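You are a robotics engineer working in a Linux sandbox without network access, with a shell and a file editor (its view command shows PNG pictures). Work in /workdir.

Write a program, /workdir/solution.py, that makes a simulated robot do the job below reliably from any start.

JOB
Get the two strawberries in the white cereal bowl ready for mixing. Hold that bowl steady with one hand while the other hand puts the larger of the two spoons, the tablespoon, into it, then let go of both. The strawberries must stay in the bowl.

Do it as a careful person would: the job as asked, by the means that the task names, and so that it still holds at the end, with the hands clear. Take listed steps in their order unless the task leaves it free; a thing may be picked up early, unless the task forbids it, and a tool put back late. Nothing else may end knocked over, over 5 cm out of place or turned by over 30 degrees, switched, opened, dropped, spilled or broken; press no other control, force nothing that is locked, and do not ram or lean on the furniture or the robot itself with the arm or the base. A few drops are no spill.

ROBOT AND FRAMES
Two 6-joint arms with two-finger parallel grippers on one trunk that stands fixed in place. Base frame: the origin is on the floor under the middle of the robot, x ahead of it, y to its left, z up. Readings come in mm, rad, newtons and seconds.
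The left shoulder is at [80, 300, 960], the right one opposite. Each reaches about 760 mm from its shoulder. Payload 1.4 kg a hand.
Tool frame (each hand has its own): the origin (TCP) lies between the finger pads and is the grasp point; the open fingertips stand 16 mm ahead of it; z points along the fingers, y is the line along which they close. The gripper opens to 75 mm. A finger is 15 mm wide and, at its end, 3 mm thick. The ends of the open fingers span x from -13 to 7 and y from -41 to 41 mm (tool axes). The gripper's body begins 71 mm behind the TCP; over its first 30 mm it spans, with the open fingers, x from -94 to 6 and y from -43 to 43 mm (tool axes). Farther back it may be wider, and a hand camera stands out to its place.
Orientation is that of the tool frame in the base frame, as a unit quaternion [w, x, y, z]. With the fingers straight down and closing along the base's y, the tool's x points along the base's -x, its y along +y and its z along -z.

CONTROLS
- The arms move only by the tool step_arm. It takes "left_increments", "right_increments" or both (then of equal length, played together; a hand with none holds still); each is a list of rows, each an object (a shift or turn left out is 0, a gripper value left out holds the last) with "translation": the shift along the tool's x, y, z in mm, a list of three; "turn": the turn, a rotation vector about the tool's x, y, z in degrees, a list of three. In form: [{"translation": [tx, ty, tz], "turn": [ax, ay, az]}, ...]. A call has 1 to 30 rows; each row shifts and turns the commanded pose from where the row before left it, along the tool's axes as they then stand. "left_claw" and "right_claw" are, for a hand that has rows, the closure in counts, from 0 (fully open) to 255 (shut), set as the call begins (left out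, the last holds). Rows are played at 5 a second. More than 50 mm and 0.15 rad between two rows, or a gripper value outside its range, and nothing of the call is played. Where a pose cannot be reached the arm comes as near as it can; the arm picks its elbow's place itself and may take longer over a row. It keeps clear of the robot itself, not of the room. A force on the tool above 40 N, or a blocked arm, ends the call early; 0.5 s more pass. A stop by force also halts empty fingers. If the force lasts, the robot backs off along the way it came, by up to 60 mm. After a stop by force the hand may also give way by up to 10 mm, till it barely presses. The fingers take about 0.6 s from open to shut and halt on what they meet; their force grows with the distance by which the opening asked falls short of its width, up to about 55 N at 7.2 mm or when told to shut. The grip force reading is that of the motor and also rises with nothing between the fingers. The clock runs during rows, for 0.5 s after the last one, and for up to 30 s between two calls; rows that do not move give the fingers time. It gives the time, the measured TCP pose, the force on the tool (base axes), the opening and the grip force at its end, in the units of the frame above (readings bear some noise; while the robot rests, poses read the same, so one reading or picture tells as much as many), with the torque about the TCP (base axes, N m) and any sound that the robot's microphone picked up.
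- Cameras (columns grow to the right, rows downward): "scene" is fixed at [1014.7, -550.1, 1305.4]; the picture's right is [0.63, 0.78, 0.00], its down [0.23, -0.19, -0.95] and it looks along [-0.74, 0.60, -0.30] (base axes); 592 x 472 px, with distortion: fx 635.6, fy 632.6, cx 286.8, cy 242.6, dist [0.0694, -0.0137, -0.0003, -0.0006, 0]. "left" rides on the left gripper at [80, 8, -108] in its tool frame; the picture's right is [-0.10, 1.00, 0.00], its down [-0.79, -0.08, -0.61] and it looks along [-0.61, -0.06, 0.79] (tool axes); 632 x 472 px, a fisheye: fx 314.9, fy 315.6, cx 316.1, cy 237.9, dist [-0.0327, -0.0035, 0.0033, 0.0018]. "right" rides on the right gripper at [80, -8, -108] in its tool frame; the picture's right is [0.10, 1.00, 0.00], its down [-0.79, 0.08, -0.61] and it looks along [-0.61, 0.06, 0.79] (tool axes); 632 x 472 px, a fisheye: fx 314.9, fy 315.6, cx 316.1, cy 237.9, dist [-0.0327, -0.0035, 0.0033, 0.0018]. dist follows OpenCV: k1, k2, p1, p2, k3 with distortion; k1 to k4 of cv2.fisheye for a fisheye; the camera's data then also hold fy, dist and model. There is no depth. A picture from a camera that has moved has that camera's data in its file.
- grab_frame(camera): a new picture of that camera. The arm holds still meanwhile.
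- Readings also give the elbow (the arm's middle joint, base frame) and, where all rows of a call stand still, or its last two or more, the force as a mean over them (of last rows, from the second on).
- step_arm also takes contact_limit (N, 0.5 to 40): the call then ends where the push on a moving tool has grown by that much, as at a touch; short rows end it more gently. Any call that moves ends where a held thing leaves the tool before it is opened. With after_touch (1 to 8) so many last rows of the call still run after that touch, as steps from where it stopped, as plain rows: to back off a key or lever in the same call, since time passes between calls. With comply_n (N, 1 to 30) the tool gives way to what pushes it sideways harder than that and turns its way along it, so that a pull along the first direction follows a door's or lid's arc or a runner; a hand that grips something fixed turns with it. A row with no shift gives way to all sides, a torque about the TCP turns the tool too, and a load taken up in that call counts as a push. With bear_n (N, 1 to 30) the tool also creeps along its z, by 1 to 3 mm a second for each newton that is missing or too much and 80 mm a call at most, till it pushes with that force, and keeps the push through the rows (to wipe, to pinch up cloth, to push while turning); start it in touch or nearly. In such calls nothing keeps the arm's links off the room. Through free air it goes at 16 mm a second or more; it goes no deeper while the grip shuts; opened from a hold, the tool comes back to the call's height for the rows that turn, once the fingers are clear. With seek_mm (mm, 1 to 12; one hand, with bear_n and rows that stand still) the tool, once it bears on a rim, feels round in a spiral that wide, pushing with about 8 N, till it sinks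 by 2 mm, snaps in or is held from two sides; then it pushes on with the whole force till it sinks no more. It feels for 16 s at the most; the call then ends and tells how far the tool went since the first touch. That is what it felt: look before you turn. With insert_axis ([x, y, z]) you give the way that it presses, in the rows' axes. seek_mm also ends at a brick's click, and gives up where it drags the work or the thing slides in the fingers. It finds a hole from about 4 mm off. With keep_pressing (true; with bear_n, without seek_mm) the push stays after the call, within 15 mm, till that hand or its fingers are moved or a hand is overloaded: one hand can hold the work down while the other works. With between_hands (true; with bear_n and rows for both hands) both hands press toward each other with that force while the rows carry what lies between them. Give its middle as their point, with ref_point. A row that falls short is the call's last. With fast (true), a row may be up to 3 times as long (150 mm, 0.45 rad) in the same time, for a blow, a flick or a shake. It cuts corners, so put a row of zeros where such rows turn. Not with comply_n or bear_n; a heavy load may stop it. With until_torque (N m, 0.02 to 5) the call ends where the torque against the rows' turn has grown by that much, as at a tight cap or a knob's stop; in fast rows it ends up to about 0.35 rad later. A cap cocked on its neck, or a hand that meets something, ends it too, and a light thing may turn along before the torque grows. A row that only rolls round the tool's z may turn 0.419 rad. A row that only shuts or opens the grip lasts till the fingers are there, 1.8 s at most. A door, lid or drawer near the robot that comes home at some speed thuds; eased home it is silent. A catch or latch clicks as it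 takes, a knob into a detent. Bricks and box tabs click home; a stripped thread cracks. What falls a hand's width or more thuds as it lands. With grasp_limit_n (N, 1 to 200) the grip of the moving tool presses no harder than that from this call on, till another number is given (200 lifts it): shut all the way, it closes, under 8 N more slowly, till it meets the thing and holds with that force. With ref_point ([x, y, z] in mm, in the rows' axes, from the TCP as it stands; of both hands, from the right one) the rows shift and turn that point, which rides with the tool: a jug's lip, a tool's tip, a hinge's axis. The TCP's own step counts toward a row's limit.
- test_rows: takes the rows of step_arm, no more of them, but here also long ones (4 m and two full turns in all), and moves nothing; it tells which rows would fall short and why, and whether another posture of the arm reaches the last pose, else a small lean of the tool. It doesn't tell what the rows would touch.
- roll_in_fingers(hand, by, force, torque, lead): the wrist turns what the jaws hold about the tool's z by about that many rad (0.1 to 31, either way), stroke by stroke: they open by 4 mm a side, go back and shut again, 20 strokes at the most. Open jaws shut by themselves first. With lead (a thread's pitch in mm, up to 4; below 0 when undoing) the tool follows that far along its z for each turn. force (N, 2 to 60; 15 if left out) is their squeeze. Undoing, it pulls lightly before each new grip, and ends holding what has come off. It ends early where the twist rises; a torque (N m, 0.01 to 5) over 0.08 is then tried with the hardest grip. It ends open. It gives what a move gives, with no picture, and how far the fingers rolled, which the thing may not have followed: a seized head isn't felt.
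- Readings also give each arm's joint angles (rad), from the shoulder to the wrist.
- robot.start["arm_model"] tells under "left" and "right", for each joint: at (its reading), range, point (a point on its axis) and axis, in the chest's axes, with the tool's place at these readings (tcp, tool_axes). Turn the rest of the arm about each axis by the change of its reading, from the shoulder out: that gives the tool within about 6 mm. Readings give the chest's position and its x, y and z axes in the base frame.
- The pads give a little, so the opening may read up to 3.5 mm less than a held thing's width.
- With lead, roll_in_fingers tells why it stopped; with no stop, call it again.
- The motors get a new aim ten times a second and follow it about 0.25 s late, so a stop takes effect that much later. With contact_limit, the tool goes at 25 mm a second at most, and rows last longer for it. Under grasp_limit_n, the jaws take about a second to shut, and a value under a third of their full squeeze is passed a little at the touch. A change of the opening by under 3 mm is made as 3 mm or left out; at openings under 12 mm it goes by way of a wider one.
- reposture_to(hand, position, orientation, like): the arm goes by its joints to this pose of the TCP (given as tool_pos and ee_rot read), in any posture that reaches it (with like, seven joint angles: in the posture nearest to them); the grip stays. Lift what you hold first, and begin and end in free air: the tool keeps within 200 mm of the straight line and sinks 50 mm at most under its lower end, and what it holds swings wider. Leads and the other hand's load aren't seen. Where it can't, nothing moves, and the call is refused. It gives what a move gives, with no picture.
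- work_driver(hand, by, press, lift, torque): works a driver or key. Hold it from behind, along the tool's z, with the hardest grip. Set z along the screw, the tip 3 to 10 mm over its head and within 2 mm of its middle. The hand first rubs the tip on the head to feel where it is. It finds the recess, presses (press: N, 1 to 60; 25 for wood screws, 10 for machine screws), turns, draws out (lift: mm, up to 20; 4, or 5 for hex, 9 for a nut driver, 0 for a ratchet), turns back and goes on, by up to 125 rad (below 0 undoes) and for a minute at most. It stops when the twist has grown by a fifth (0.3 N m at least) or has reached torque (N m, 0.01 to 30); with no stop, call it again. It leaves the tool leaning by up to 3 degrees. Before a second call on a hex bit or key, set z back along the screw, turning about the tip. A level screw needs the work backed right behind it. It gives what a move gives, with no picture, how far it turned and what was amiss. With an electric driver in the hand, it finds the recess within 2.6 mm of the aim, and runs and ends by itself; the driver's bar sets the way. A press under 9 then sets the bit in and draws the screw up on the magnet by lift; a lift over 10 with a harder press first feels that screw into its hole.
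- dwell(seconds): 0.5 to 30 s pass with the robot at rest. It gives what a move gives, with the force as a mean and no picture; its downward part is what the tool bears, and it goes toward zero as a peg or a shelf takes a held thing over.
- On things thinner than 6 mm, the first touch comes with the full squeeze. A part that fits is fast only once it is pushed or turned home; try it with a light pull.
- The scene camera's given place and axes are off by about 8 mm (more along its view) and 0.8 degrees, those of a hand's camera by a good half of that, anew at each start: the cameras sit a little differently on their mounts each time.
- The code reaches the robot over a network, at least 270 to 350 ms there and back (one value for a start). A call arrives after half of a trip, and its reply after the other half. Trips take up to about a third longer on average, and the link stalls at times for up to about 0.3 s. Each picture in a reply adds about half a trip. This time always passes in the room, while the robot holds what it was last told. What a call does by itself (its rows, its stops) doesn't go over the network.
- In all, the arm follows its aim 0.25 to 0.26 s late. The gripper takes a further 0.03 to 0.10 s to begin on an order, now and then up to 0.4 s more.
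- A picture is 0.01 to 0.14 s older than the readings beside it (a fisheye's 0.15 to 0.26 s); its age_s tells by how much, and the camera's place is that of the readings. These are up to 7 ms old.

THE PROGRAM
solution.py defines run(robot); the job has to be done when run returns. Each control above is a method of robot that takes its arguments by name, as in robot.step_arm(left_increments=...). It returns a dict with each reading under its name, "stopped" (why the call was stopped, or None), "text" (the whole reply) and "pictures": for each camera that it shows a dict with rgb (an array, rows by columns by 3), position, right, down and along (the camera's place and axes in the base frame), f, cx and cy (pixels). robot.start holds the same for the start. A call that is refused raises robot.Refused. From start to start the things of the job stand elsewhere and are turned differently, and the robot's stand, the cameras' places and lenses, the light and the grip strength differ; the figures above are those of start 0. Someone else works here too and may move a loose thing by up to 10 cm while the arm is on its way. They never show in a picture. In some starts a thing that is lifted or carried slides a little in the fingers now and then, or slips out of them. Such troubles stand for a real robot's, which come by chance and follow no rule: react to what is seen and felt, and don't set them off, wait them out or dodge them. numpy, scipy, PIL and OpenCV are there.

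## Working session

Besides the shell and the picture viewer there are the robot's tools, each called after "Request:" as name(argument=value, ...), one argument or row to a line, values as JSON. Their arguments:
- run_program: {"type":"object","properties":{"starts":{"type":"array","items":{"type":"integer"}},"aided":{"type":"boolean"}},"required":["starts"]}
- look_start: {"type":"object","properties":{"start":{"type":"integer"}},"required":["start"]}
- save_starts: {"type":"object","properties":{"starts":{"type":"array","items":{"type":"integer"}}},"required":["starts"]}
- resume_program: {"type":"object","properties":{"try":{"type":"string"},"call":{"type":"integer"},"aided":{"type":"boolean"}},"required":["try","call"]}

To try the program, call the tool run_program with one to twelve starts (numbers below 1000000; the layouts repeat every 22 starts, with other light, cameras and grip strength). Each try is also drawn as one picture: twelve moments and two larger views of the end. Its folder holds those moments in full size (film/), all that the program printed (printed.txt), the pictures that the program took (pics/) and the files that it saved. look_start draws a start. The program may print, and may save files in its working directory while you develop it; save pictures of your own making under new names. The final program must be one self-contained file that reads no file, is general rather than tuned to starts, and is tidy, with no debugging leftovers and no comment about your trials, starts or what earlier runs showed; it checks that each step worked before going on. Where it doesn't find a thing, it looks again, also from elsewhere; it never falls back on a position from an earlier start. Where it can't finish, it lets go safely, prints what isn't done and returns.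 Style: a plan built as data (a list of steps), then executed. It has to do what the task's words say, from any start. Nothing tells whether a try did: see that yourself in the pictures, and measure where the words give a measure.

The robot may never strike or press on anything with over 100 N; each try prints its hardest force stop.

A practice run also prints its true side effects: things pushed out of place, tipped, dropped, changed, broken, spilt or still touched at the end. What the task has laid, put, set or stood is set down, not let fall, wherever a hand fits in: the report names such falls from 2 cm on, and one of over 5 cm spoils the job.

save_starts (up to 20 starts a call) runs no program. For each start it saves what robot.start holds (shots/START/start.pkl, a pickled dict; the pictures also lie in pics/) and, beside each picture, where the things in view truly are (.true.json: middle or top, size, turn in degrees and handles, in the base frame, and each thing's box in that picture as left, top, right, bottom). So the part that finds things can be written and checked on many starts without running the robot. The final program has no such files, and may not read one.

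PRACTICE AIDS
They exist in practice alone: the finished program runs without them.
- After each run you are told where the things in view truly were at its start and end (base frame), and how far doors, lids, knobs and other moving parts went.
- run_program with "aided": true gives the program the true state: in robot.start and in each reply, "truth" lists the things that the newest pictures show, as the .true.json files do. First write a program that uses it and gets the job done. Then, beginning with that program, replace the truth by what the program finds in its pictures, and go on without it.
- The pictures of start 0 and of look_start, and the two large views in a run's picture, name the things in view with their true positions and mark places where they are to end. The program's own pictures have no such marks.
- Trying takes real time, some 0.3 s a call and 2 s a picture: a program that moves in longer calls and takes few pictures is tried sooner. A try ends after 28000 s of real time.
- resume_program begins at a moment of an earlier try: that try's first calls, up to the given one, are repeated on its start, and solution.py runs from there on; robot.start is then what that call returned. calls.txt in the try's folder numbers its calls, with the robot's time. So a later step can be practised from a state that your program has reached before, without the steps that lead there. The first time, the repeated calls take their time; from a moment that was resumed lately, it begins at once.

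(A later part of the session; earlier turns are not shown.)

```bash
cd /workdir/dev && wc -l main.py && sed -n 1,330p main.py
```

```text
949 main.py
"""Hold the white bowl by its rim with the right hand while the left hand lays the tablespoon in it.

Poses are 4 x 4 matrices in the base frame; lengths are in mm and angles in degrees unless said otherwise.
"""
import itertools

import cv2
import numpy as np
from scipy.spatial.transform import Rotation

COUNTER = 900.0                     # height of the worktop
RIM_RADIUS, RIM_HEIGHT = 73.0, 68.0
WALL_LEAN = 13.0                    # of the bowl's wall just under the rim, from upright
BOWL_OUTSIDE = ((76, 68), (72, 48), (62, 27), (45, 10), (32, 0))    # radius, height

# The tablespoon as it lies: distance from its middle toward the head, half width, height of its edge.
SPOON = np.array([(-97.5, 0, 2), (-95, 6.5, 2.3), (-90, 9.5, 3), (-80, 9.4, 5.3), (-60, 7.9, 10.3),
                  (-40, 6.2, 15.3), (-25, 5, 19), (-10, 3.9, 20), (5, 3.5, 20.3), (15, 3.9, 19.5),
                  (25, 4.9, 15), (30, 6.8, 12), (35, 13.2, 11.5), (45, 20, 11.5), (60, 22, 11.8),
                  (75, 19.3, 12.3), (87, 13.6, 13), (95, 6, 14), (97, 0, 14)])
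NECK, HANDLE, REST = -15.0, -52.0, -27.0    # where it is taken to shift it, to put it in, and rests on the rim

# One open finger's outline as the hand's camera sees it, in the tool frame.
FINGER = np.array([(-34, 37.5, -25), (-4.5, 37.5, 16), (5.2, 37.5, 16), (5.2, 40.6, 16),
                   (7, 42.3, -4), (7, 47.5, -22), (7, 55.7, -40)])
# The hand behind its fingertips, as balls in the tool frame: x, y, z, radius.
HAND_BALLS = np.array([(x, y, -85, 18) for x in (-80, -45, -8) for y in (-38, 0, 38)]
                      + [(-10, -28, -48, 16), (-10, 28, -48, 16), (90, 0, -122, 24), (45, 0, -132, 10),
                         (-44, 0, -130, 45), (-75, 0, -170, 55)], float)
DOWN = np.diag([-1.0, 1, -1, 1])    # fingers down, closing along y
SAFE_HEIGHT = COUNTER + 110         # the TCP travels no lower
ATTEMPTS = 6


class Trouble(Exception):
    """A step did not work out."""


# ---------------------------------------------------------------- geometry

def shift(x=0.0, y=0.0, z=0.0):
    pose = np.eye(4)
    pose[:3, 3] = x, y, z
    return pose


def turn(axis, degrees):
    c, s = np.cos(np.radians(degrees)), np.sin(np.radians(degrees))
    i, j = {"x": (1, 2), "y": (2, 0), "z": (0, 1)}[axis]
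    pose = np.eye(4)
    pose[i, i], pose[i, j], pose[j, i], pose[j, j] = c, -s, s, c
    return pose


def apply(pose, points):
    return np.asarray(points, float) @ pose[:3, :3].T + pose[:3, 3]


def rotation_between(a, b):
    return Rotation.from_matrix(a[:3, :3].T @ b[:3, :3]).as_rotvec()


def heading_of(pose):
    return np.degrees(np.arctan2(pose[1, 0], pose[0, 0]))


def wrap(degrees):
    return (degrees + 180) % 360 - 180


def apart(a, b):
    """The distance between two poses, seen from above."""
    return np.linalg.norm(a[:2, 3] - b[:2, 3])


def on_counter(x, y, heading=0.0):
    return shift(x, y, COUNTER) @ turn("z", heading)


def spoon_point(along):
    return np.array([along, 0, np.interp(along, SPOON[:, 0], SPOON[:, 2])])


def flattened(spoon, along=0.0):
    """A fitted pose of the spoon laid flat on the counter, with the point at `along` kept in place."""
    return on_counter(*apply(spoon, spoon_point(along))[:2], heading_of(spoon)) @ shift(-along)


def spoon_grip(along, lean, side=0.0, flip=0.0):
    """The tool in the spoon's frame, its fingertips on the counter, leaning along the spoon and across it."""
    height = 16 * np.cos(np.radians(lean)) + 6 * abs(np.sin(np.radians(lean)))
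    slip = np.tan(np.radians(side)) * (spoon_point(along)[2] - height)
    return shift(along, slip, height) @ turn("x", side) @ turn("y", -lean) @ turn("z", flip) @ DOWN


def rim_grip(bearing, lean, flip):
    """The tool in the bowl's frame, astride the rim."""
    return (turn("z", bearing) @ shift(RIM_RADIUS, 0, RIM_HEIGHT) @ turn("y", WALL_LEAN) @ turn("x", lean)
            @ turn("z", 90 + flip) @ DOWN)


def laid(heading, pitch, along=REST):
    """The spoon in the bowl's frame, head down inside and its handle on the rim."""
    return (turn("z", heading) @ shift(-RIM_RADIUS, 0, RIM_HEIGHT) @ turn("y", pitch)
            @ shift(*-spoon_point(along)) @ shift(z=5))


def glide(start, goal, spin=None):
    """Poses that lead from one level pose to another, turning by `spin` (the short way if None)."""
    spin = wrap(heading_of(goal) - heading_of(start)) if spin is None else spin
    way = goal[:3, 3] - start[:3, 3]
    count = int(max(np.linalg.norm(way) / 16, abs(spin) / 6)) + 1
    return [shift(*(part * way)) @ start @ turn("z", part * spin) for part in np.arange(1, count + 1) / count]


def resample(curve, count):
    run = np.r_[0, np.cumsum(np.linalg.norm(np.diff(curve, axis=0), axis=1))]
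    return np.stack([np.interp(np.linspace(0, run[-1], count), run, column) for column in curve.T], 1)


def circle(radius, height, count):
    angle = np.linspace(0, 2 * np.pi, count)
    return np.stack([radius * np.cos(angle), radius * np.sin(angle), np.full(count, height)], 1)


def varied(pose, offsets):
    """Copies of a pose, each shifted and turned in its own axes by a row of six offsets."""
    change = np.tile(np.eye(4), (len(offsets), 1, 1))
    change[:, :3, 3] = offsets[:, :3]
    change[:, :3, :3] = Rotation.from_rotvec(offsets[:, 3:], degrees=True).as_matrix()
    return pose @ change


def around(place, span, headings=(0,)):
    """Poses on the counter, in a grid within `span` of a place."""
    offsets = np.zeros((4 * span[0] * span[1] // 25, 6))
    offsets[:, :2] = np.mgrid[-span[0]:span[0]:5, -span[1]:span[1]:5].reshape(2, -1).T
    grid = varied(on_counter(*place[:2, 3]), offsets)
    return np.concatenate([grid @ turn("z", heading) for heading in headings])


# ---------------------------------------------------------------- seeing

def slope_of(layer, blur):
    layer = cv2.GaussianBlur(layer, (0, 0), blur)
    return cv2.Sobel(layer, -1, 1, 0) + 1j * cv2.Sobel(layer, -1, 0, 1)


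class Picture:
    """A camera picture, reduced to a field of sharp edges with their directions."""

    def __init__(self, data, offset=(0, 0, 0)):
        self.data, self.eye = data, np.add(data["position"], offset, dtype=float)
        self.axes = np.array([data["right"], data["down"], data["along"]], float)
        self.light = np.log(np.asarray(data["rgb"], np.float32) + 12)
        self.clear, self.fields = np.ones(self.light.shape[:2], np.uint8), {}
        if data["model"] == "fisheye":
            rows, columns = np.indices(self.clear.shape)
            self.clear[np.hypot(columns - data["cx"], rows - data["cy"]) > 1.03 * data["f"]] = 0
        fine, coarse = slope_of(self.light.mean(2), 0.8), slope_of(self.light.mean(2), 2.5)
        self.energy, self.lie = np.maximum((fine * np.conj(fine - coarse)).real, 0), -np.exp(2j * np.angle(fine))
        self.grain = 8 * np.percentile(self.energy[self.clear > 0], 35)
        red, green, blue = cv2.split(cv2.GaussianBlur(self.light, (0, 0), 1.2))
        self.warm, self.red = np.clip(4 * (red - blue) - 1.2, 0, 1), (red - green > 0.5).astype(np.uint8)

    def project(self, points):
        """Pixels of points given in the base frame."""
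        x, y, z = np.moveaxis((points - self.eye.astype(points.dtype)) @ self.axes.T.astype(points.dtype), -1, 0)
        k = [float(value) for value in self.data["dist"]]
        if self.data["model"] == "fisheye":
            across = np.hypot(x, y) + 1e-6
            angle = np.arctan2(across, z)
            a2 = np.minimum(angle * angle, 1.7)
            gain = angle * (1 + a2 * (k[0] + a2 * (k[1] + a2 * (k[2] + a2 * k[3])))) / across
        else:
            z = np.maximum(z, 1)
            r2 = np.minimum((x * x + y * y) / (z * z), 1)
            gain = (1 + r2 * (k[0] + r2 * (k[1] + r2 * k[4]))) / z
        return np.stack([self.data["cx"] + self.data["f"] * gain * x,
                         self.data["cy"] + self.data["fy"] * gain * y], -1)

    def region(self, points, hull=True):
        """The pixels within the hull of some points in the room, or within a closed line through them."""
        pixels = np.clip(self.project(points), -9999, 9999).astype(np.int32)
        return cv2.fillPoly(np.zeros_like(self.clear), [cv2.convexHull(pixels) if hull else pixels], 1)

    def hide(self, region, margin=3):
        """Leave a region out of account."""
        disc = cv2.getStructuringElement(cv2.MORPH_ELLIPSE, (2 * margin + 1,) * 2)
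        self.clear, self.fields = self.clear * (1 - cv2.dilate(region, disc)), {}

    def hide_hand(self, hand, margin=5):
        finger = np.vstack([FINGER, (7, 68, -58), (7, 37.5, -75), (-60, 37.5, -65)]) + (0, hand.width / 2 - 37.5, 0)
        body = np.array([(x, y, z) for x, z in ((-94, -68), (6, -68), (6, -130)) for y in (-55, 0, 55)])
        for part in (finger, finger * (1, -1, 1), body):
            self.hide(self.region(apply(hand.pose, part)), margin)

    def hide_bowl(self, bowl):
        self.hide(self.region(apply(bowl, np.vstack([circle(*ring, 40) for ring in BOWL_OUTSIDE]))))

    def hide_coloured(self, margin):
        self.hide(cv2.morphologyEx((self.warm > 0.3).astype(np.uint8), cv2.MORPH_OPEN, np.ones((5, 5))), margin)

    def hide_floor(self, edge):
        corners = np.array([(edge, -700), (edge, 700), (edge + 500, 700), (edge + 500, -700), (edge, -700)])
        self.hide(1 - self.region(resample(np.c_[corners, np.full(5, COUNTER)], 381), hull=False))

    def field(self, floor, blur):
        """Per pixel: the edge's direction as a doubled angle, any edge or warm colour, and whether it shows."""
        blur = max(0.5, round(2 * blur) / 2)
        if (floor, blur) not in self.fields:
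            strength = self.energy / (self.energy + self.grain + floor)
            layers = np.dstack([strength * self.lie.real, strength * self.lie.imag,
                                np.maximum(strength, self.warm), self.clear]) * self.clear[..., None]
            self.fields[floor, blur] = cv2.GaussianBlur(layers.astype(np.float32), (0, 0), blur)
        return self.fields[floor, blur]

    def blur_for(self, place, mm):
        """The blur in pixels that so many mm make at this place."""
        return mm * self.data["f"] / np.linalg.norm(place - self.eye)

    def trace(self, poses, curve, field):
        """For each pose, as means over a curve: the edge along it and any edge there; less if little shows."""
        poses = poses.astype(np.float32)
        pixels = self.project(curve.astype(np.float32) @ poses[:, :3, :3].transpose(0, 2, 1) + poses[:, None, :3, 3])
        found = cv2.remap(field, (pixels[:, 1:] + pixels[:, :-1]) / 2, None, cv2.INTER_LINEAR)
        du, dv = np.moveaxis(np.diff(pixels, axis=1), -1, 0)
        along = (found[..., 0] * (du * du - dv * dv) + found[..., 1] * 2 * du * dv) / (du * du + dv * dv + 1e-3)
        seen = 0.6 * found[..., 3].mean(1) + 0.4
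        return along.mean(1) / seen, found[..., 2].mean(1) / seen


def spoon_curves(count):
    """Left and right: the edges of the handle and of the head, a line within the head and one round it all."""
    ground = np.vstack([(-112, 0, 2), (-108, 14, 2), SPOON[2:-2] + (0, 15, 0), (108, 15, 14), (113, 0, 14)])
    parts = [SPOON[:11], SPOON[11:], SPOON[11:-1] * (1, 0.45, 0.8), ground]
    return [resample(part, count) * (1, side, 1) for part in parts for side in (1, -1)]


SPOON_CURVES = {True: spoon_curves(10), False: spoon_curves(33)}


def spoon_match(picture, poses, blur, coarse=False):
    """High where handle and head are outlined on both sides, the head glints, and the ground around is plain."""
    field = picture.field(0.15, blur)
    along, busy = np.array([picture.trace(poses, curve, field) for curve in SPOON_CURVES[coarse]]).transpose(1, 0, 2)
    edges = 0.65 * along[:4] + 0.35 * busy[:4]
    return (edges.mean(0) + edges.min(0)) / 2 + 0.3 * busy[4:6].min(0) - 0.8 * busy[6:].mean(0)


def outline_match(picture, poses, blur, coarse=False):
    """High where the spoon's outline runs along edges, whatever lies around it."""
    field = picture.field(0.1, blur)
    return np.mean([picture.trace(poses, curve, field)[0] for curve in SPOON_CURVES[coarse][:4]], axis=0)


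def handle_match(picture, poses, blur):
    """The same for the handle alone, which hides the head when it is seen end-on."""
    field = picture.field(0.1, blur)
    return np.mean([picture.trace(poses, resample(SPOON[:8], 33) * (1, side, 1), field)[0] for side in (1, -1)], axis=0)


def bowl_match(picture, poses, blur, coarse=False):
    """High where the rim is outlined and the wall under it is plain."""
    count, field = 41 if coarse else 121, picture.field(0.005, blur)
    rim = picture.trace(poses, circle(RIM_RADIUS + 0.5, RIM_HEIGHT - 1, count), field)[0]
    return rim - 0.7 * picture.trace(poses, circle(RIM_RADIUS - 10, RIM_HEIGHT - 16, count // 2), field)[1]


def finger_match(picture, poses, blur):
    """High where both open fingers are outlined."""
    outline, field = resample(FINGER, 81), picture.field(0.3, blur)
    return sum(picture.trace(poses, outline * (1, side, 1), field)[0] for side in (1, -1)) / 2


def refine(match, picture, pose, spread, seed=0):
    """The best (pose, score) near a pose, by a shrinking random search that would rather not stray far."""
    random, spread = np.random.default_rng(seed), np.array(spread, float)
    mean, scatter = np.zeros(6), np.diag(spread)
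    for mm in (3.0, 2.5, 2.0, 2.0, 1.5, 1.5, 1.0, 1.0, 0.8, 0.8, 0.6, 0.6):
        offsets = mean + random.standard_normal((150 * np.count_nonzero(spread), len(scatter))) @ scatter
        scores = match(picture, varied(pose, offsets), picture.blur_for(pose[:3, 3], mm))
        best = offsets[np.argsort(0.005 * ((offsets / (spread + 1e-9)) ** 2).sum(1) - scores)[:30]]
        scatter = np.vstack([(best - mean) / np.sqrt(len(best)), np.diag(spread) * 0.03])
        mean = best.mean(0)
    pose = varied(pose, mean[None])
    return pose[0], float(match(picture, pose, picture.blur_for(pose[0, :3, 3], 0.6))[0])


def fit(match, picture, pose, spread):
    """The best of several searches near a pose."""
    return max((refine(match, picture, pose, spread, seed) for seed in range(3)), key=lambda item: item[1])


def fit_spoon(match, picture, pose, spread):
    """As fit, for a spoon that may also be upside down; the pose is that of an upright one in its place."""
    upright = fit(match, picture, pose, spread)
    overturn = shift(z=21) @ turn("y", 2.7) @ turn("x", 180)
    overturned, score = fit(match, picture, pose @ overturn, spread)
    dbg("   lies", upright[1], score)  # DEBUG
    return (overturned @ np.linalg.inv(overturn), score) if score > upright[1] + 0.04 else upright


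def search(match, picture, poses, spread, unlike=25):
    """The best (pose, score) near the most promising of many poses, of which no two are alike."""
    blur = picture.blur_for(poses[:, :3, 3].mean(0), 3)
    parts = np.array_split(poses, len(poses) // 4000 + 1)
    scores, found = np.concatenate([match(picture, part, blur, True) for part in parts]), []
    for _ in range(4):
        best = poses[scores.argmax()]
        found.append(refine(match, picture, best, spread))
        near = np.linalg.norm(poses[:, :3, 3] - best[:3, 3], axis=1) < unlike
        scores[near & (poses[:, :3, 0] @ best[:3, 0] > 0.9)] = -9
    return max(found, key=lambda item: item[1])


def find_edge(picture, behind):
    """The x of the counter's front edge, or None: the first long line across, coming from x = `behind`."""
    xs, ys = np.arange(behind, behind - 300, -2.0), np.arange(-500, 500, 3.0)
    pixels = picture.project(np.stack(np.meshgrid(xs, ys, [COUNTER], indexing="ij"), -1)[:, :, 0]).astype(np.float32)
    colour = cv2.blur(cv2.remap(cv2.GaussianBlur(picture.light, (0, 0), 0.8), pixels, None, cv2.INTER_LINEAR), (15, 1))
    seen = cv2.erode(cv2.remap(picture.clear, pixels, None, cv2.INTER_NEAREST), np.ones((11, 15)))[2:-2] > 0
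    step = colour[4:] - colour[:-4]
    step = cv2.dilate(np.abs(step.mean(2)) + 3 * np.abs(step[..., 0] - step[..., 2]), np.ones((5, 1)))
    line = np.array([np.percentile(row[ok], 30) if ok.sum() > 50 else 0 for row, ok in zip(step, seen)])
    if not (line > 0.13).any():
        return None
    first = np.argmax(line > 0.13)
    return float(xs[2 + first + np.argmax(line[first:] > 0.6 * line[first:first + 6].max())] - 2)
```

```bash
cd /workdir/dev && sed -n 330,940p main.py
```

```text
def berries_in(picture, bowl):
    """How much red shows within the rim, in square mm."""
    red = picture.red * picture.clear * picture.region(apply(bowl, circle(RIM_RADIUS, RIM_HEIGHT, 40)))
    return red.sum() / picture.blur_for(apply(bowl, (0, 0, 20)), 1) ** 2


def spoon_lies_in(picture, bowl):
    """Whether the spoon lies with its head down in the bowl."""
    picture.hide_coloured(2)
    poses = np.array([bowl @ laid(heading, pitch, along) @ turn("z", skew) for heading, pitch, along, skew
                      in itertools.product(range(0, 360, 6), (8, 16, 24), (-32, -20, -8), (-14, -7, 0, 7, 14))])
    pose, score = search(spoon_match, picture, poses, (6, 5, 6, 0, 4, 4), 12)
    pose, score = fit_spoon(spoon_match, picture, pose, (6, 5, 6, 0, 4, 4))
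    head = apply(np.linalg.inv(bowl) @ pose, spoon_point(60))
    dbg("in_bowl", pose[:3, 3], heading_of(pose), head, score)  # DEBUG
    return score > 0.23 and np.hypot(*head[:2]) < 55 and head[2] < RIM_HEIGHT


# ---------------------------------------------------------------- moving

class Hand:
    """One arm: its kinematics, its camera, and moves to poses given in the base frame."""

    def __init__(self, robot, side):
        self.robot, self.side, self.reading = robot, side, robot.start
        self.aim = self.pose            # the commanded pose, from which the rows count
        self.mount = None               # how far the camera sits from its given place, in the tool frame
        model = robot.start["arm_model"][side]
        point = np.array(model["point"]) + robot.start["chest position"]
        tcp, axes = np.array(model["tcp"]) + robot.start["chest position"], np.array(model["tool_axes"])
        self.wrist = np.array([axes[0] @ (point[6] - tcp), 0, axes[2] @ (point[5] - tcp)])
        self.base = np.array([point[0, 0], point[0, 1], point[1, 2]])
        self.shoulder = np.linalg.norm(point[1, :2] - point[0, :2])
        self.upper, self.fore = np.linalg.norm(point[3] - point[1]), np.linalg.norm(point[4] - point[3])
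        self.link = np.linalg.norm(apply(self.pose, self.wrist) - point[4])
        self.limits = np.diff(model["range"])[4:, 0] / 2

    @property
    def pose(self):
        w, x, y, z = self.reading[self.side + "_ee_rot"]
        pose = shift(*self.reading[self.side + "_tool_pos"])
        pose[:3, :3] = Rotation.from_quat([x, y, z, w]).as_matrix()
        return pose

    @property
    def width(self):
        return self.reading[self.side + "_grip_width"]

    def bearing(self, pose):
        """The direction from the shoulder to a pose, seen from above."""
        return np.degrees(np.arctan2(pose[1, 3] - self.base[1], pose[0, 3] - self.base[0]))

    def posture(self, pose):
        """The arm's swing and the wrist's pitch, side bend and roll (rad) at this pose."""
        wrist = apply(pose, self.wrist) - self.base
        swing = np.arctan2(wrist[1], wrist[0])
        m = turn("z", -np.degrees(swing)) @ pose @ DOWN
        return np.array([swing, np.arctan2(m[0, 2], m[2, 2]), -np.arcsin(np.clip(m[1, 2], -1, 1)),
                         np.arctan2(m[1, 0], m[1, 1])])

    def slack(self, pose):
        """How far inside the arm's range a pose lies, in mm (a degree at a joint counts as 3 mm)."""
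        _, pitch, side, roll = self.posture(pose)
        wrist = apply(pose, self.wrist) - self.base
        out = np.hypot(wrist[0], wrist[1]) - self.shoulder + self.link * np.sin(pitch)
        up = wrist[2] + self.link * np.cos(pitch)
        span = np.hypot(out, up)
        dip = np.arccos(np.clip((span ** 2 + self.fore ** 2 - self.upper ** 2) / (2 * span * self.fore), -1, 1))
        bend = np.pi + pitch - (np.arctan2(out, up) + dip) - 0.24
        joints = 3 * np.degrees(self.limits - np.abs([bend, side, roll])).min()
        return min(joints, self.upper + self.fore - span, span - 170, out - 60)

    def leant(self, pose):
        """The pose, leant outward about the TCP if the arm reaches it only so."""
        swing = shift(*pose[:3, 3]) @ turn("z", self.bearing(pose))
        poses = (swing @ turn("y", -tilt) @ np.linalg.inv(swing) @ pose for tilt in np.arange(0, 25, 0.5))
        return next((pose for pose in poses if self.slack(pose) > 3), pose)

    def play(self, poses, **options):
        """Lead the tool through these poses, one row each, and let it come to rest."""
        if min(self.slack(pose) for pose in poses) <= 3: dbg("     LEANT", min(self.slack(pose) for pose in poses), min(self.slack(self.leant(pose)) for pose in poses))  # DEBUG
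        poses = [self.leant(pose) for pose in (*poses, poses[-1])]
        for first in range(0, len(poses), 30):
            rows, last = [], self.aim
            for pose in poses[first:first + 30]:
                rows.append({"translation": (last[:3, :3].T @ (pose[:3, 3] - last[:3, 3])).tolist(),
                             "turn": np.degrees(rotation_between(last, pose)).tolist()})
                last = pose
            self.reading = self.robot.step_arm(**{self.side + "_increments": rows}, **options)
            short = "out of reach" in self.reading["text"] or np.linalg.norm(self.pose[:3, 3] - last[:3, 3]) > 30
            if self.reading["stopped"] or short:
                self.aim = self.pose
                raise Trouble(f"the {self.side} arm stopped: {self.reading['stopped'] or 'it fell short'}")
            self.aim = last
            dbg("     lag", self.pose[:3, 3] - last[:3, 3])  # DEBUG

    def move(self, pose, step=12.0, **options):
        """Go in a straight line, `step` mm a row."""
        start, spin = self.aim, rotation_between(self.aim, pose)
        way = pose[:3, 3] - start[:3, 3]
        count = int(max(np.linalg.norm(way) / step, np.linalg.norm(spin) / (0.005 * step))) + 1
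        poses = []
        for part in np.arange(1, count + 1) / count:
            poses.append(shift(*(start[:3, 3] + part * way)))
            poses[-1][:3, :3] = start[:3, :3] @ Rotation.from_rotvec(part * spin).as_matrix()
        self.play(poses, **options)

    def steer(self, pose, step=8.0, **options):
        """Go to a pose nearby, allowing for how far the tool now trails its command."""
        self.move(shift(*np.clip(self.aim[:3, 3] - self.pose[:3, 3], -10, 10)) @ pose, step, **options)

    def feel_down(self, steps):
        """Sink in small steps till the tool rests on something: the soft arm then stays behind its command."""
        for _ in range(steps):
            height = self.pose[2, 3]
            self.move(shift(z=-5) @ self.aim, 5)
            if height - self.pose[2, 3] < 2:
                break

    def ease_up(self):
        """Raise the command till the tool just begins to follow it."""
        height = self.pose[2, 3]
        for step in (7, 3, 3, 3, 3, 3):
            self.move(shift(z=step) @ self.aim, 7)
            if self.pose[2, 3] - height > 1.2:
                break

    def route(self, start, goal):
        """A straight way for the TCP on which the wrist's joints turn evenly."""
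        a, b = self.posture(start), self.posture(goal)
        way = goal[:3, 3] - start[:3, 3]
        count = int(max(np.linalg.norm(way) / 25, np.abs(b - a).sum() / 0.115)) + 1
        poses = []
        for part in np.arange(1, count + 1) / count:
            swing, pitch, side, roll = np.degrees(a + part * (b - a))
            poses.append(shift(*(start[:3, 3] + part * way)) @ turn("z", swing) @ turn("y", pitch)
                         @ turn("x", side) @ turn("z", roll) @ DOWN)
        return poses

    def rise(self, least=0):
        """Lift the tool straight to a safe height, or as near to it as the arm gets."""
        for lift in np.arange(max(SAFE_HEIGHT - self.aim[2, 3], least), 0, -10):
            if self.slack(self.leant(shift(z=lift) @ self.aim)) > 3:
                return self.move(shift(z=lift) @ self.aim, 16)

    def travel(self, goal, **options):
        """Go to a pose over the top of the things on the counter."""
        self.rise()
        lifts = [lift for lift in np.arange(SAFE_HEIGHT - goal[2, 3], 0, -10) if self.slack(shift(z=lift) @ goal) > 3]
        over = shift(z=lifts[0]) @ goal if lifts else goal
        self.play(self.route(self.aim, over) + (self.route(over, goal) if lifts else []), **options)

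    def point_at(self, place, distance=150):
        """Bring a place into the clear part of the camera's view, from as steeply above as the arm can."""
        for back, tilt in itertools.product((0, 50, 100), range(15, 50, 5)):
            pose = (shift(*place[:3, 3]) @ turn("z", self.bearing(place)) @ shift(-back) @ turn("y", -tilt)
                    @ shift(z=distance) @ DOWN)
            if self.slack(pose) > 10:
                return self.travel(pose, **self.claw(75))
        raise Trouble("that place is out of reach")

    def claw(self, opening):
        return {self.side + "_claw": int(round(255 * (1 - opening / 75)))}

    def fingers(self, opening, force=200):
        self.play([self.aim] * (7 if opening == 0 else 3), **self.claw(opening), grasp_limit_n=force)

    def look(self):
        """A picture from the hand's camera, whose true place on the hand is taken from the open fingers."""
        data = self.robot.grab_frame(camera=self.side)["pictures"][self.side]
        if self.mount is None and self.width > 73:
            fingers, score = refine(finger_match, Picture(data), self.pose, (4, 4, 4, 0, 0, 0))
            if score > 0.35:
                self.mount = (np.linalg.inv(fingers) @ self.pose)[:3, 3]
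            dbg("mount", self.side, self.mount, score)  # DEBUG
        picture = Picture(data, (0, 0, 0) if self.mount is None else self.pose[:3, :3] @ self.mount)
        picture.hide_hand(self, 14 if self.mount is None else 5)
        return picture


# ---------------------------------------------------------------- the job

class Job:
    """What is known about the counter, and the steps of the job."""

    def __init__(self, robot):
        self.robot, self.left, self.right = robot, Hand(robot, "left"), Hand(robot, "right")
        self.edge = self.bowl = self.spoon = None   # as last seen
        self.hold = self.rim = None                 # the right tool in the bowl's frame; the held rim's middle
        self.ways = []                              # (lean, heading, pitch) by which the spoon can go in
        self.grip = self.goal = None                # the left tool in the spoon's frame; where the spoon is to lie
        self.trail = []                             # the left tool's poses since it took the spoon
        self.missed = False                         # whether the last grasp at the spoon failed

    # -- looking

    def scene(self):
        return Picture(self.robot.grab_frame(camera="scene")["pictures"]["scene"])

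    def locate(self, hand, see, hints, what):
        """Point a hand at each hinted place till `see` finds the thing in the middle of its view."""
        for place in hints:
            for _ in range(3):
                hand.point_at(place)
                found = see(hand.look(), place)
                if found is None:
                    break
                if apart(found, place) < 40:
                    return found
                place = shift(*found[:2, 3], place[2, 3])
        raise Trouble(f"{what} is not to be seen")

    def see_bowl(self, picture, place):
        pose, score = search(bowl_match, picture, around(place, (150, 200)), (9, 9, 8, 0, 0, 0))
        dbg("see_bowl", pose[:3, 3], score, berries_in(picture, pose))  # DEBUG
        return pose if score > 0.33 and berries_in(picture, pose) > 100 else None

    def bare(self, picture):
        """Keep of a picture only the bare counter and the cutlery on it."""
        picture.hide_bowl(self.bowl)
        picture.hide_floor(self.edge - 3)
        picture.hide_coloured(11)
        return picture

    def see_spoon(self, picture, place):
        poses = around(place, (130, 150), range(0, 360, 6))
        pose, score = search(spoon_match, self.bare(picture), poses, (8, 8, 8, 0, 2, 3))
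        pose, score = fit_spoon(spoon_match, picture, flattened(pose), (8, 8, 6, 0, 2, 3))
        dbg("see_spoon", pose[:3, 3], heading_of(pose), score)  # DEBUG
        return flattened(pose) if score > 0.31 else None

    def bowl_hints(self):
        pose, score = search(bowl_match, self.scene(), around(shift(540, -80), (220, 330)), (5, 5, 0, 0, 0, 0))
        dbg("scene bowl", pose[:3, 3], score)  # DEBUG
        seen = ([pose] if score > 0.3 else []) + ([] if self.bowl is None else [self.bowl])
        sweep = [on_counter(x, y) for x in (480, 620) for y in (-150, -350, 50)]
        return [shift(z=40) @ place for place in seen + sweep]

    def spoon_hints(self):
        if self.spoon is not None:
            yield self.spoon
        poses = around(shift(self.edge + 130, 120), (150, 260), range(0, 360, 6))
        pose, score = search(spoon_match, self.bare(self.scene()), poses, (4, 4, 0, 0, 0, 3))
        dbg("scene spoon", pose[:3, 3], heading_of(pose), score)  # DEBUG
        if score > 0.25:
            yield pose
        for behind, y in itertools.product((110, 220), (170, 20, 320)):
            yield on_counter(self.edge + behind, y)

    def sight_spoon(self, along):
        """Correct the spoon's pose from close by. Seen end-on, only its place across the view is sure."""
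        picture, spread = self.left.look(), (6, 6, 5, 0, 2.5, 3)
        sight = picture.eye - self.spoon[:3, 3]
        steep = sight[2] > 0.7 * np.hypot(*sight[:2])
        if steep:
            pose, score = fit_spoon(spoon_match, self.bare(picture), self.spoon, spread)
        else:
            pose, score = fit_spoon(handle_match, picture, self.spoon, spread)
        change = np.linalg.inv(self.spoon @ shift(along)) @ flattened(pose, along) @ shift(along)
        dbg("sight_spoon", change[:3, 3], heading_of(change), 'z', apply(pose, spoon_point(along))[2] - COUNTER - spoon_point(along)[2], score, steep)  # DEBUG
        if steep and score > 0.26 and np.linalg.norm(change[:2, 3]) < 25:
            self.spoon = self.spoon @ shift(along) @ change @ shift(-along)
        elif steep:
            raise Trouble("the tablespoon is no longer where it lay")
        elif score > 0.33 and abs(change[1, 3]) < 12:
            self.spoon = self.spoon @ shift(y=change[1, 3])

    def sight_bowl(self):
        """The bowl's pose as the right hand sees it, with the tilt that the hand's own unknown lean gives it."""
        picture = self.right.look()
        pose, score = fit(bowl_match, picture, self.bowl, (6, 6, 6, 2.5, 2.5, 0))
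        dbg("sight_bowl", pose[:3, 3], np.degrees(rotation_between(np.eye(4), pose)), score, 'rim', apply(pose, (0, 0, RIM_HEIGHT)))  # DEBUG
        if score < 0.28 or apart(pose, self.bowl) > 30:
            raise Trouble("the bowl is no longer where it stood")
        return pose

    def sight_carried(self):
        """Learn from the right hand's camera how the spoon lies in the left hand."""
        reckoned = self.left.pose @ np.linalg.inv(self.grip)
< truncated lines 282-298 >
...alls[:, 2] - COUNTER, np.linalg.norm(balls[:, :2] - self.bowl[:2, 3], axis=1) - RIM_RADIUS - 3
        gaps = [np.hypot(np.maximum(self.edge - 8 - balls[:, 0], 0), np.maximum(height, 0)),
                np.hypot(np.maximum(out, 0), np.maximum(height - RIM_HEIGHT, 0))]
        if holding:
            others = apply(self.bowl @ self.hold, HAND_BALLS[:, :3])
            gaps.append((np.linalg.norm(balls[:, None] - others, axis=2) - radius).min(1) - 5)
        return (np.min(gaps, axis=0) - radius).min()

    def passable(self, spoons, grip, holding, margin=3):
        """Whether the left hand can lead the spoon through these poses without meeting anything."""
        for spoon in spoons:
            outline = apply(spoon, SPOON_CURVES[True][0].tolist() + SPOON_CURVES[True][2].tolist()
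                            + SPOON_CURVES[True][1].tolist() + SPOON_CURVES[True][3].tolist())
            low = spoon[2, 3] > COUNTER + 1 and spoon[2, 3] < COUNTER + RIM_HEIGHT + 15
            if low and np.linalg.norm(outline[:, :2] - self.bowl[:2, 3], axis=1).min() < RIM_RADIUS + 12:
                return False
            if self.left.slack(spoon @ grip) < margin or self.clearance(spoon @ grip, holding) < 12:
                return False
        return True

    def plan_hold(self, way):
        """A grip on the near right of the rim, clear of the left hand, from which the camera overlooks the bowl."""
        def cost(choice):
            return abs(choice[0] + 135) + 1.5 * abs(choice[1]) + choice[2] / 2

        for choice in sorted(itertools.product(range(-175, -84, 5), range(-45, 46, 5), (0, 180)), key=cost):
            self.hold = rim_grip(*choice)
            pose = self.bowl @ self.hold
            if min(self.right.slack(pose), self.right.slack(pose @ shift(z=-50))) > 15 and self.reaches(way, True):
                dbg("hold", choice)  # DEBUG
                return
        raise Trouble("the bowl is out of the right hand's reach")

    def reaches(self, way, holding):
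        """Whether the left hand can lay the spoon in by this way."""
        lean, heading, pitch = way
        poses = [self.bowl @ spoon @ spoon_grip(HANDLE, lean) for spoon in (laid(heading, pitch), self.above(heading))]
        return all(self.left.slack(pose) > 15 and self.clearance(pose, holding) > 15 for pose in poses)

    def plan_ways(self):
        """Choose the hold on the bowl and, for each lean of the left fingers, the best lie of the spoon in it."""
        def cost(way):
            return 0.5 * abs(way[0] - 42) + 0.3 * abs(way[1] + 62) + 2 * (20 - way[2])

        ways = sorted(itertools.product(range(27, 73, 3), range(-92, -16, 5), (20, 17, 14, 11, 8)), key=cost)
        best = next((way for way in ways if self.reaches(way, False)), None)
        if best is None:
            raise Trouble("the bowl is out of the left hand's reach")
        self.plan_hold(best)
        by_lean = {}
        for way in ways:
            if way[0] not in by_lean and way[2] >= best[2] - 6 and self.reaches(way, True):
                by_lean[way[0]] = way
        self.ways = list(by_lean.values())
        dbg("ways", self.ways)  # DEBUG

    @staticmethod
    def above(heading):
        """The spoon in the bowl's frame, level over its place."""
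        return shift(z=45) @ laid(heading, 0)

    def plan_carry(self, spoon, way):
        """The spoon's poses from where it lies to over the bowl, as low as may be; None if there is no such path."""
        grip, over = spoon_grip(HANDLE, way[0]), self.bowl @ self.above(way[1])
        outside = over @ shift(-150)
        for lift in (38, 60, over[2, 3] - COUNTER):
            stops = [spoon, shift(z=lift) @ spoon, shift(z=COUNTER + lift - over[2, 3]) @ outside, outside, over]
            path = [pose for start, goal in zip(stops, stops[1:]) for pose in glide(start, goal)]
            if self.passable([spoon], grip, True, 15) and self.passable(path, grip, True):
                return path
        return None

    def way_for(self, spoon, play=0):
        """The first way by which the spoon can go from this pose into the bowl, even if it is `play` mm off."""
        for way in self.ways:
            grip = spoon_grip(HANDLE, way[0])
            nearby = [shift(x, y) @ spoon for x, y in ((play, 0), (-play, 0), (0, play), (0, -play))]
            if self.passable(nearby, grip, True, 15) and self.plan_carry(spoon, way):
                return way
        return None

    def resting_places(self):
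        """Poses near the counter's edge that are handier than the spoon's present one, each with its cost."""
        def turned(spoon):
            return abs(wrap(heading_of(spoon) + 10))

        for heading in range(-180, 180, 10):
            behind = 50 + 75 * abs(np.cos(np.radians(heading))) ** 2
            place = on_counter(self.edge + behind, max(self.bowl[1, 3] + 330, 220), heading)
            nearer = apart(self.spoon, shift(*self.left.base)) - apart(place, shift(*self.left.base))
            if abs(heading) <= 50 and self.way_for(place, 10):
                yield place, 0.5 * turned(place)
            elif turned(self.spoon) - turned(place) + nearer > 25:
                yield place, 0.5 * turned(place) + 100

    def plan_shift(self):
        """A grip and a path that leave the spoon handier, at best with its handle to the edge."""
        first, grips = HANDLE if self.missed else NECK, {}
        for choice in itertools.product((first, first - 14), range(-40, 41, 5), range(-35, 36, 5), (0, 180)):
            along, lean, side, _ = choice
            if self.passable([self.spoon, shift(z=50) @ self.spoon], spoon_grip(*choice), False, 12):
                grips[choice] = 0.4 * (first - along) + 0.5 * abs(lean) + 3 * abs(side) + 0.3 * side ** 2
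        options = itertools.product(grips, self.resting_places())
        start = shift(z=24) @ self.spoon
        for choice, (place, _) in sorted(options, key=lambda option: grips[option[0]] + option[1][1]):
            grip, goal = spoon_grip(*choice), shift(z=24) @ place
            if not self.passable([place, shift(z=50) @ place], grip, False, 10):
                continue
            spin = wrap(heading_of(goal) - heading_of(start))
            for whole, early in itertools.product((spin, spin - 360 * np.sign(spin)), (0, 0.3)):
                between = goal @ turn("z", (early - 1) * whole)
                path = (glide(self.spoon, start) + glide(start, between, early * whole)
                        + glide(between, goal, (1 - early) * whole))
                if self.passable(path, grip, False):
                    dbg("shift", choice, round(heading_of(goal)), whole, early)  # DEBUG
                    return choice, path
        raise Trouble("the tablespoon is out of the left hand's reach")

    # -- handling

    def take_spoon(self, along, lean, side=0, flip=0):
        """Close in on the spoon, looking twice, feel for the counter and shut the fingers."""
        left, grip = self.left, spoon_grip(along, lean, side, flip)

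        def view(height, steepest):
            poses = [shift(z=height) @ self.spoon @ spoon_grip(along, angle, side, flip)
                     for angle in range(steepest, lean, 3)]
            return next((pose for pose in poses if left.slack(pose) > 8), shift(z=height) @ self.spoon @ grip)

        left.travel(view(50, 15))
        self.sight_spoon(along)
        left.play(left.route(left.aim, view(25, 48)), **left.claw(40))
        self.sight_spoon(along)
        left.steer(shift(z=16) @ self.spoon @ grip, 10, **left.claw(28))
        left.steer(shift(z=-3) @ self.spoon @ grip, 6)
        left.feel_down(3)
        dbg("touch", (np.linalg.inv(self.spoon @ grip) @ left.pose)[:3, 3], left.pose[:3, 3] - (self.spoon @ grip)[:3, 3])  # DEBUG
        left.ease_up()
        self.grip, self.trail = grip, [left.pose]
        left.fingers(0)
        left.look()  # DEBUG
        self.missed = abs(left.width - 2 * np.interp(along, SPOON[:, 0], SPOON[:, 1]) + 1) > 4.5
        if self.missed:
            raise Trouble("the fingers missed the tablespoon's edges")

    def carry(self, path, least):
        """Lead the spoon along a path, checking on the way that the fingers stay `least` mm apart."""
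        for part in (path[:3], path[3:]):
            self.trail += [pose @ self.grip for pose in part]
            self.left.play([pose @ self.grip for pose in part])
            self.left.look()  # DEBUG
            if self.left.width < least:
                raise Trouble("the tablespoon slipped")

    def let_go_safely(self):
        """Take a spoon that is still held back to where it lay, open both hands and lift them clear."""
        for action in (self.put_back, self.release_spoon, self.release_bowl):
            try:
                action()
            except (Trouble, self.robot.Refused) as trouble:
                print("While letting go:", trouble)

    def put_back(self):
        if self.trail and 1.2 < self.left.width < 25:
            nearest = int(np.argmin([np.linalg.norm(pose - self.left.pose) for pose in self.trail]))
            self.left.move(self.trail[nearest])
            self.left.play(self.trail[nearest::-1])

    # -- the steps

    def find_bowl(self):
        self.left.rise()
        self.right.rise()
        self.bowl = on_counter(*self.locate(self.right, self.see_bowl, self.bowl_hints(), "the bowl")[:2, 3])

    def find_counter_edge(self):
        x = self.bowl[0, 3]
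        for back, y in ((150, 170), (210, 220), (100, 120), (270, 170)):
            if self.edge is not None:
                break
            self.left.travel(shift(min(x - back, 460), y, COUNTER + 170) @ turn("y", -20) @ DOWN, **self.left.claw(75))
            picture = self.left.look()
            picture.hide_bowl(self.bowl)
            self.edge = find_edge(picture, x)
            dbg("edge", self.edge)  # DEBUG
        if self.edge is None:
            raise Trouble("the counter's edge is not to be seen")

    def find_spoon(self):
        self.spoon = self.locate(self.left, self.see_spoon, self.spoon_hints(), "the tablespoon")

    def lay_spoon_handy(self):
        """If the spoon can't be taken by its handle as it lies, shift and turn it on the counter."""
        for _ in range(4):
            if self.way_for(self.spoon, 8):
                return
            choice, path = self.plan_shift()
            self.take_spoon(*choice)
            self.carry(path, 1.2)
            self.spoon = flattened(path[-1])
            self.left.move(shift(z=4) @ self.spoon @ self.grip, 6)
            self.left.feel_down(4)
            self.release_spoon()
            self.find_spoon()
        raise Trouble("the tablespoon could not be laid handy")

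    def hold_bowl(self):
        right = self.right
        right.travel(self.bowl @ self.hold @ shift(z=-60))
        self.bowl = self.sight_bowl()
        right.steer(self.bowl @ self.hold @ shift(z=-28), **right.claw(40))
        self.bowl = self.sight_bowl()
        right.steer(self.bowl @ self.hold @ shift(z=-6), 6)
        right.steer(self.bowl @ self.hold @ shift(z=-1), 6)
        dbg("at rim", (np.linalg.inv(self.bowl @ self.hold) @ right.pose)[:3, 3])  # DEBUG
        right.fingers(0, 10)
        if not 2.5 < right.width < 12:
            raise Trouble("the fingers missed the bowl's rim")
        self.rim = apply(self.sight_bowl(), (0, 0, RIM_HEIGHT))
        self.bowl = on_counter(*self.rim[:2])

    def bring_spoon(self):
        way = self.way_for(self.spoon)
        if way is None:
            raise Trouble("the tablespoon does not lie handy")
        dbg("way", way)  # DEBUG
        path = self.plan_carry(self.spoon, way)
        self.take_spoon(HANDLE, way[0])
        self.goal = shift(*self.rim) @ shift(z=-RIM_HEIGHT) @ laid(*way[1:])
        self.carry(path, 7)

    def lay_spoon_in(self):
        """Tip the spoon into the bowl under the eye of the holding hand, and lower it till it rests."""
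        left = self.left
        left.move(shift(z=30) @ self.goal @ self.grip, 8)
        for height in (20, 10):
            self.sight_carried()
            left.steer(shift(z=height) @ self.goal @ self.grip, 7)
        left.feel_down(6)
        self.sight_carried()  # DEBUG
        self.scene()  # DEBUG
        if left.width < 7:
            raise Trouble("the tablespoon slipped")
        if not 2.5 < left.reading["right_grip_width"] < 12:
            raise Trouble("the bowl slipped from the right hand")

    def release_spoon(self):
        left, self.trail = self.left, []
        if left.width < 45:
            left.fingers(46)
            left.rise(55)
        left.rise()

    def release_bowl(self):
        right = self.right
        if right.width < 45:
            right.fingers(46)
            right.move(right.aim @ shift(z=-50), 10)
        right.rise()

    def clear_view(self):
        self.left.point_at(on_counter(self.edge + 80, self.bowl[1, 3] + 400))

    def check_bowl(self):
        """Look into the bowl, from more than one side if need be, for the spoon and the strawberries."""
        missing = {"the tablespoon", "the strawberries"}
        for x, y in ((0, 0), (-40, -60), (20, 50), (-70, 20)):
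            self.right.point_at(shift(x, y, 40) @ self.bowl)
            picture = self.right.look()
            bowl, score = search(bowl_match, picture, around(self.bowl, (120, 120)), (9, 9, 8, 0, 0, 0))
            dbg("check", bowl[:3, 3], score, berries_in(picture, bowl))  # DEBUG
            if score > 0.3 and berries_in(picture, bowl) > 60:
                missing.discard("the strawberries")
            if score > 0.3 and spoon_lies_in(picture, bowl):
                missing.discard("the tablespoon")
            if not missing:
                self.scene()  # DEBUG
                return
        raise Trouble(f"it does not show {' and '.join(sorted(missing))}")


PLAN = [
    ("find the bowl", Job.find_bowl),
    ("find the counter's edge", Job.find_counter_edge),
    ("find a way to reach the bowl with both hands", Job.plan_ways),
    ("find the tablespoon", Job.find_spoon),
    ("lay the tablespoon handy", Job.lay_spoon_handy),
    ("hold the bowl", Job.hold_bowl),
    ("bring the tablespoon over the bowl", Job.bring_spoon),
    ("lay the tablespoon in the bowl", Job.lay_spoon_in),
    ("let go of the tablespoon", Job.release_spoon),
    ("let go of the bowl", Job.release_bowl),
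]
CHECK = [
    ("move the left hand aside", Job.clear_view),
    ("confirm what is in the bowl", Job.check_bowl),
]


def execute(job, steps):
    """Take the steps in their order, letting go if one fails; return the names of those not done."""
    for done, (name, step) in enumerate(steps):
        try:
            step(job)
        except (Trouble, job.robot.Refused) as trouble:
            print(f"Could not {name}: {trouble}.")
            job.let_go_safely()
            return [name for name, _ in steps[done:]]
    return []


def run(robot):
    job = Job(robot)
    for _ in range(ATTEMPTS):
```

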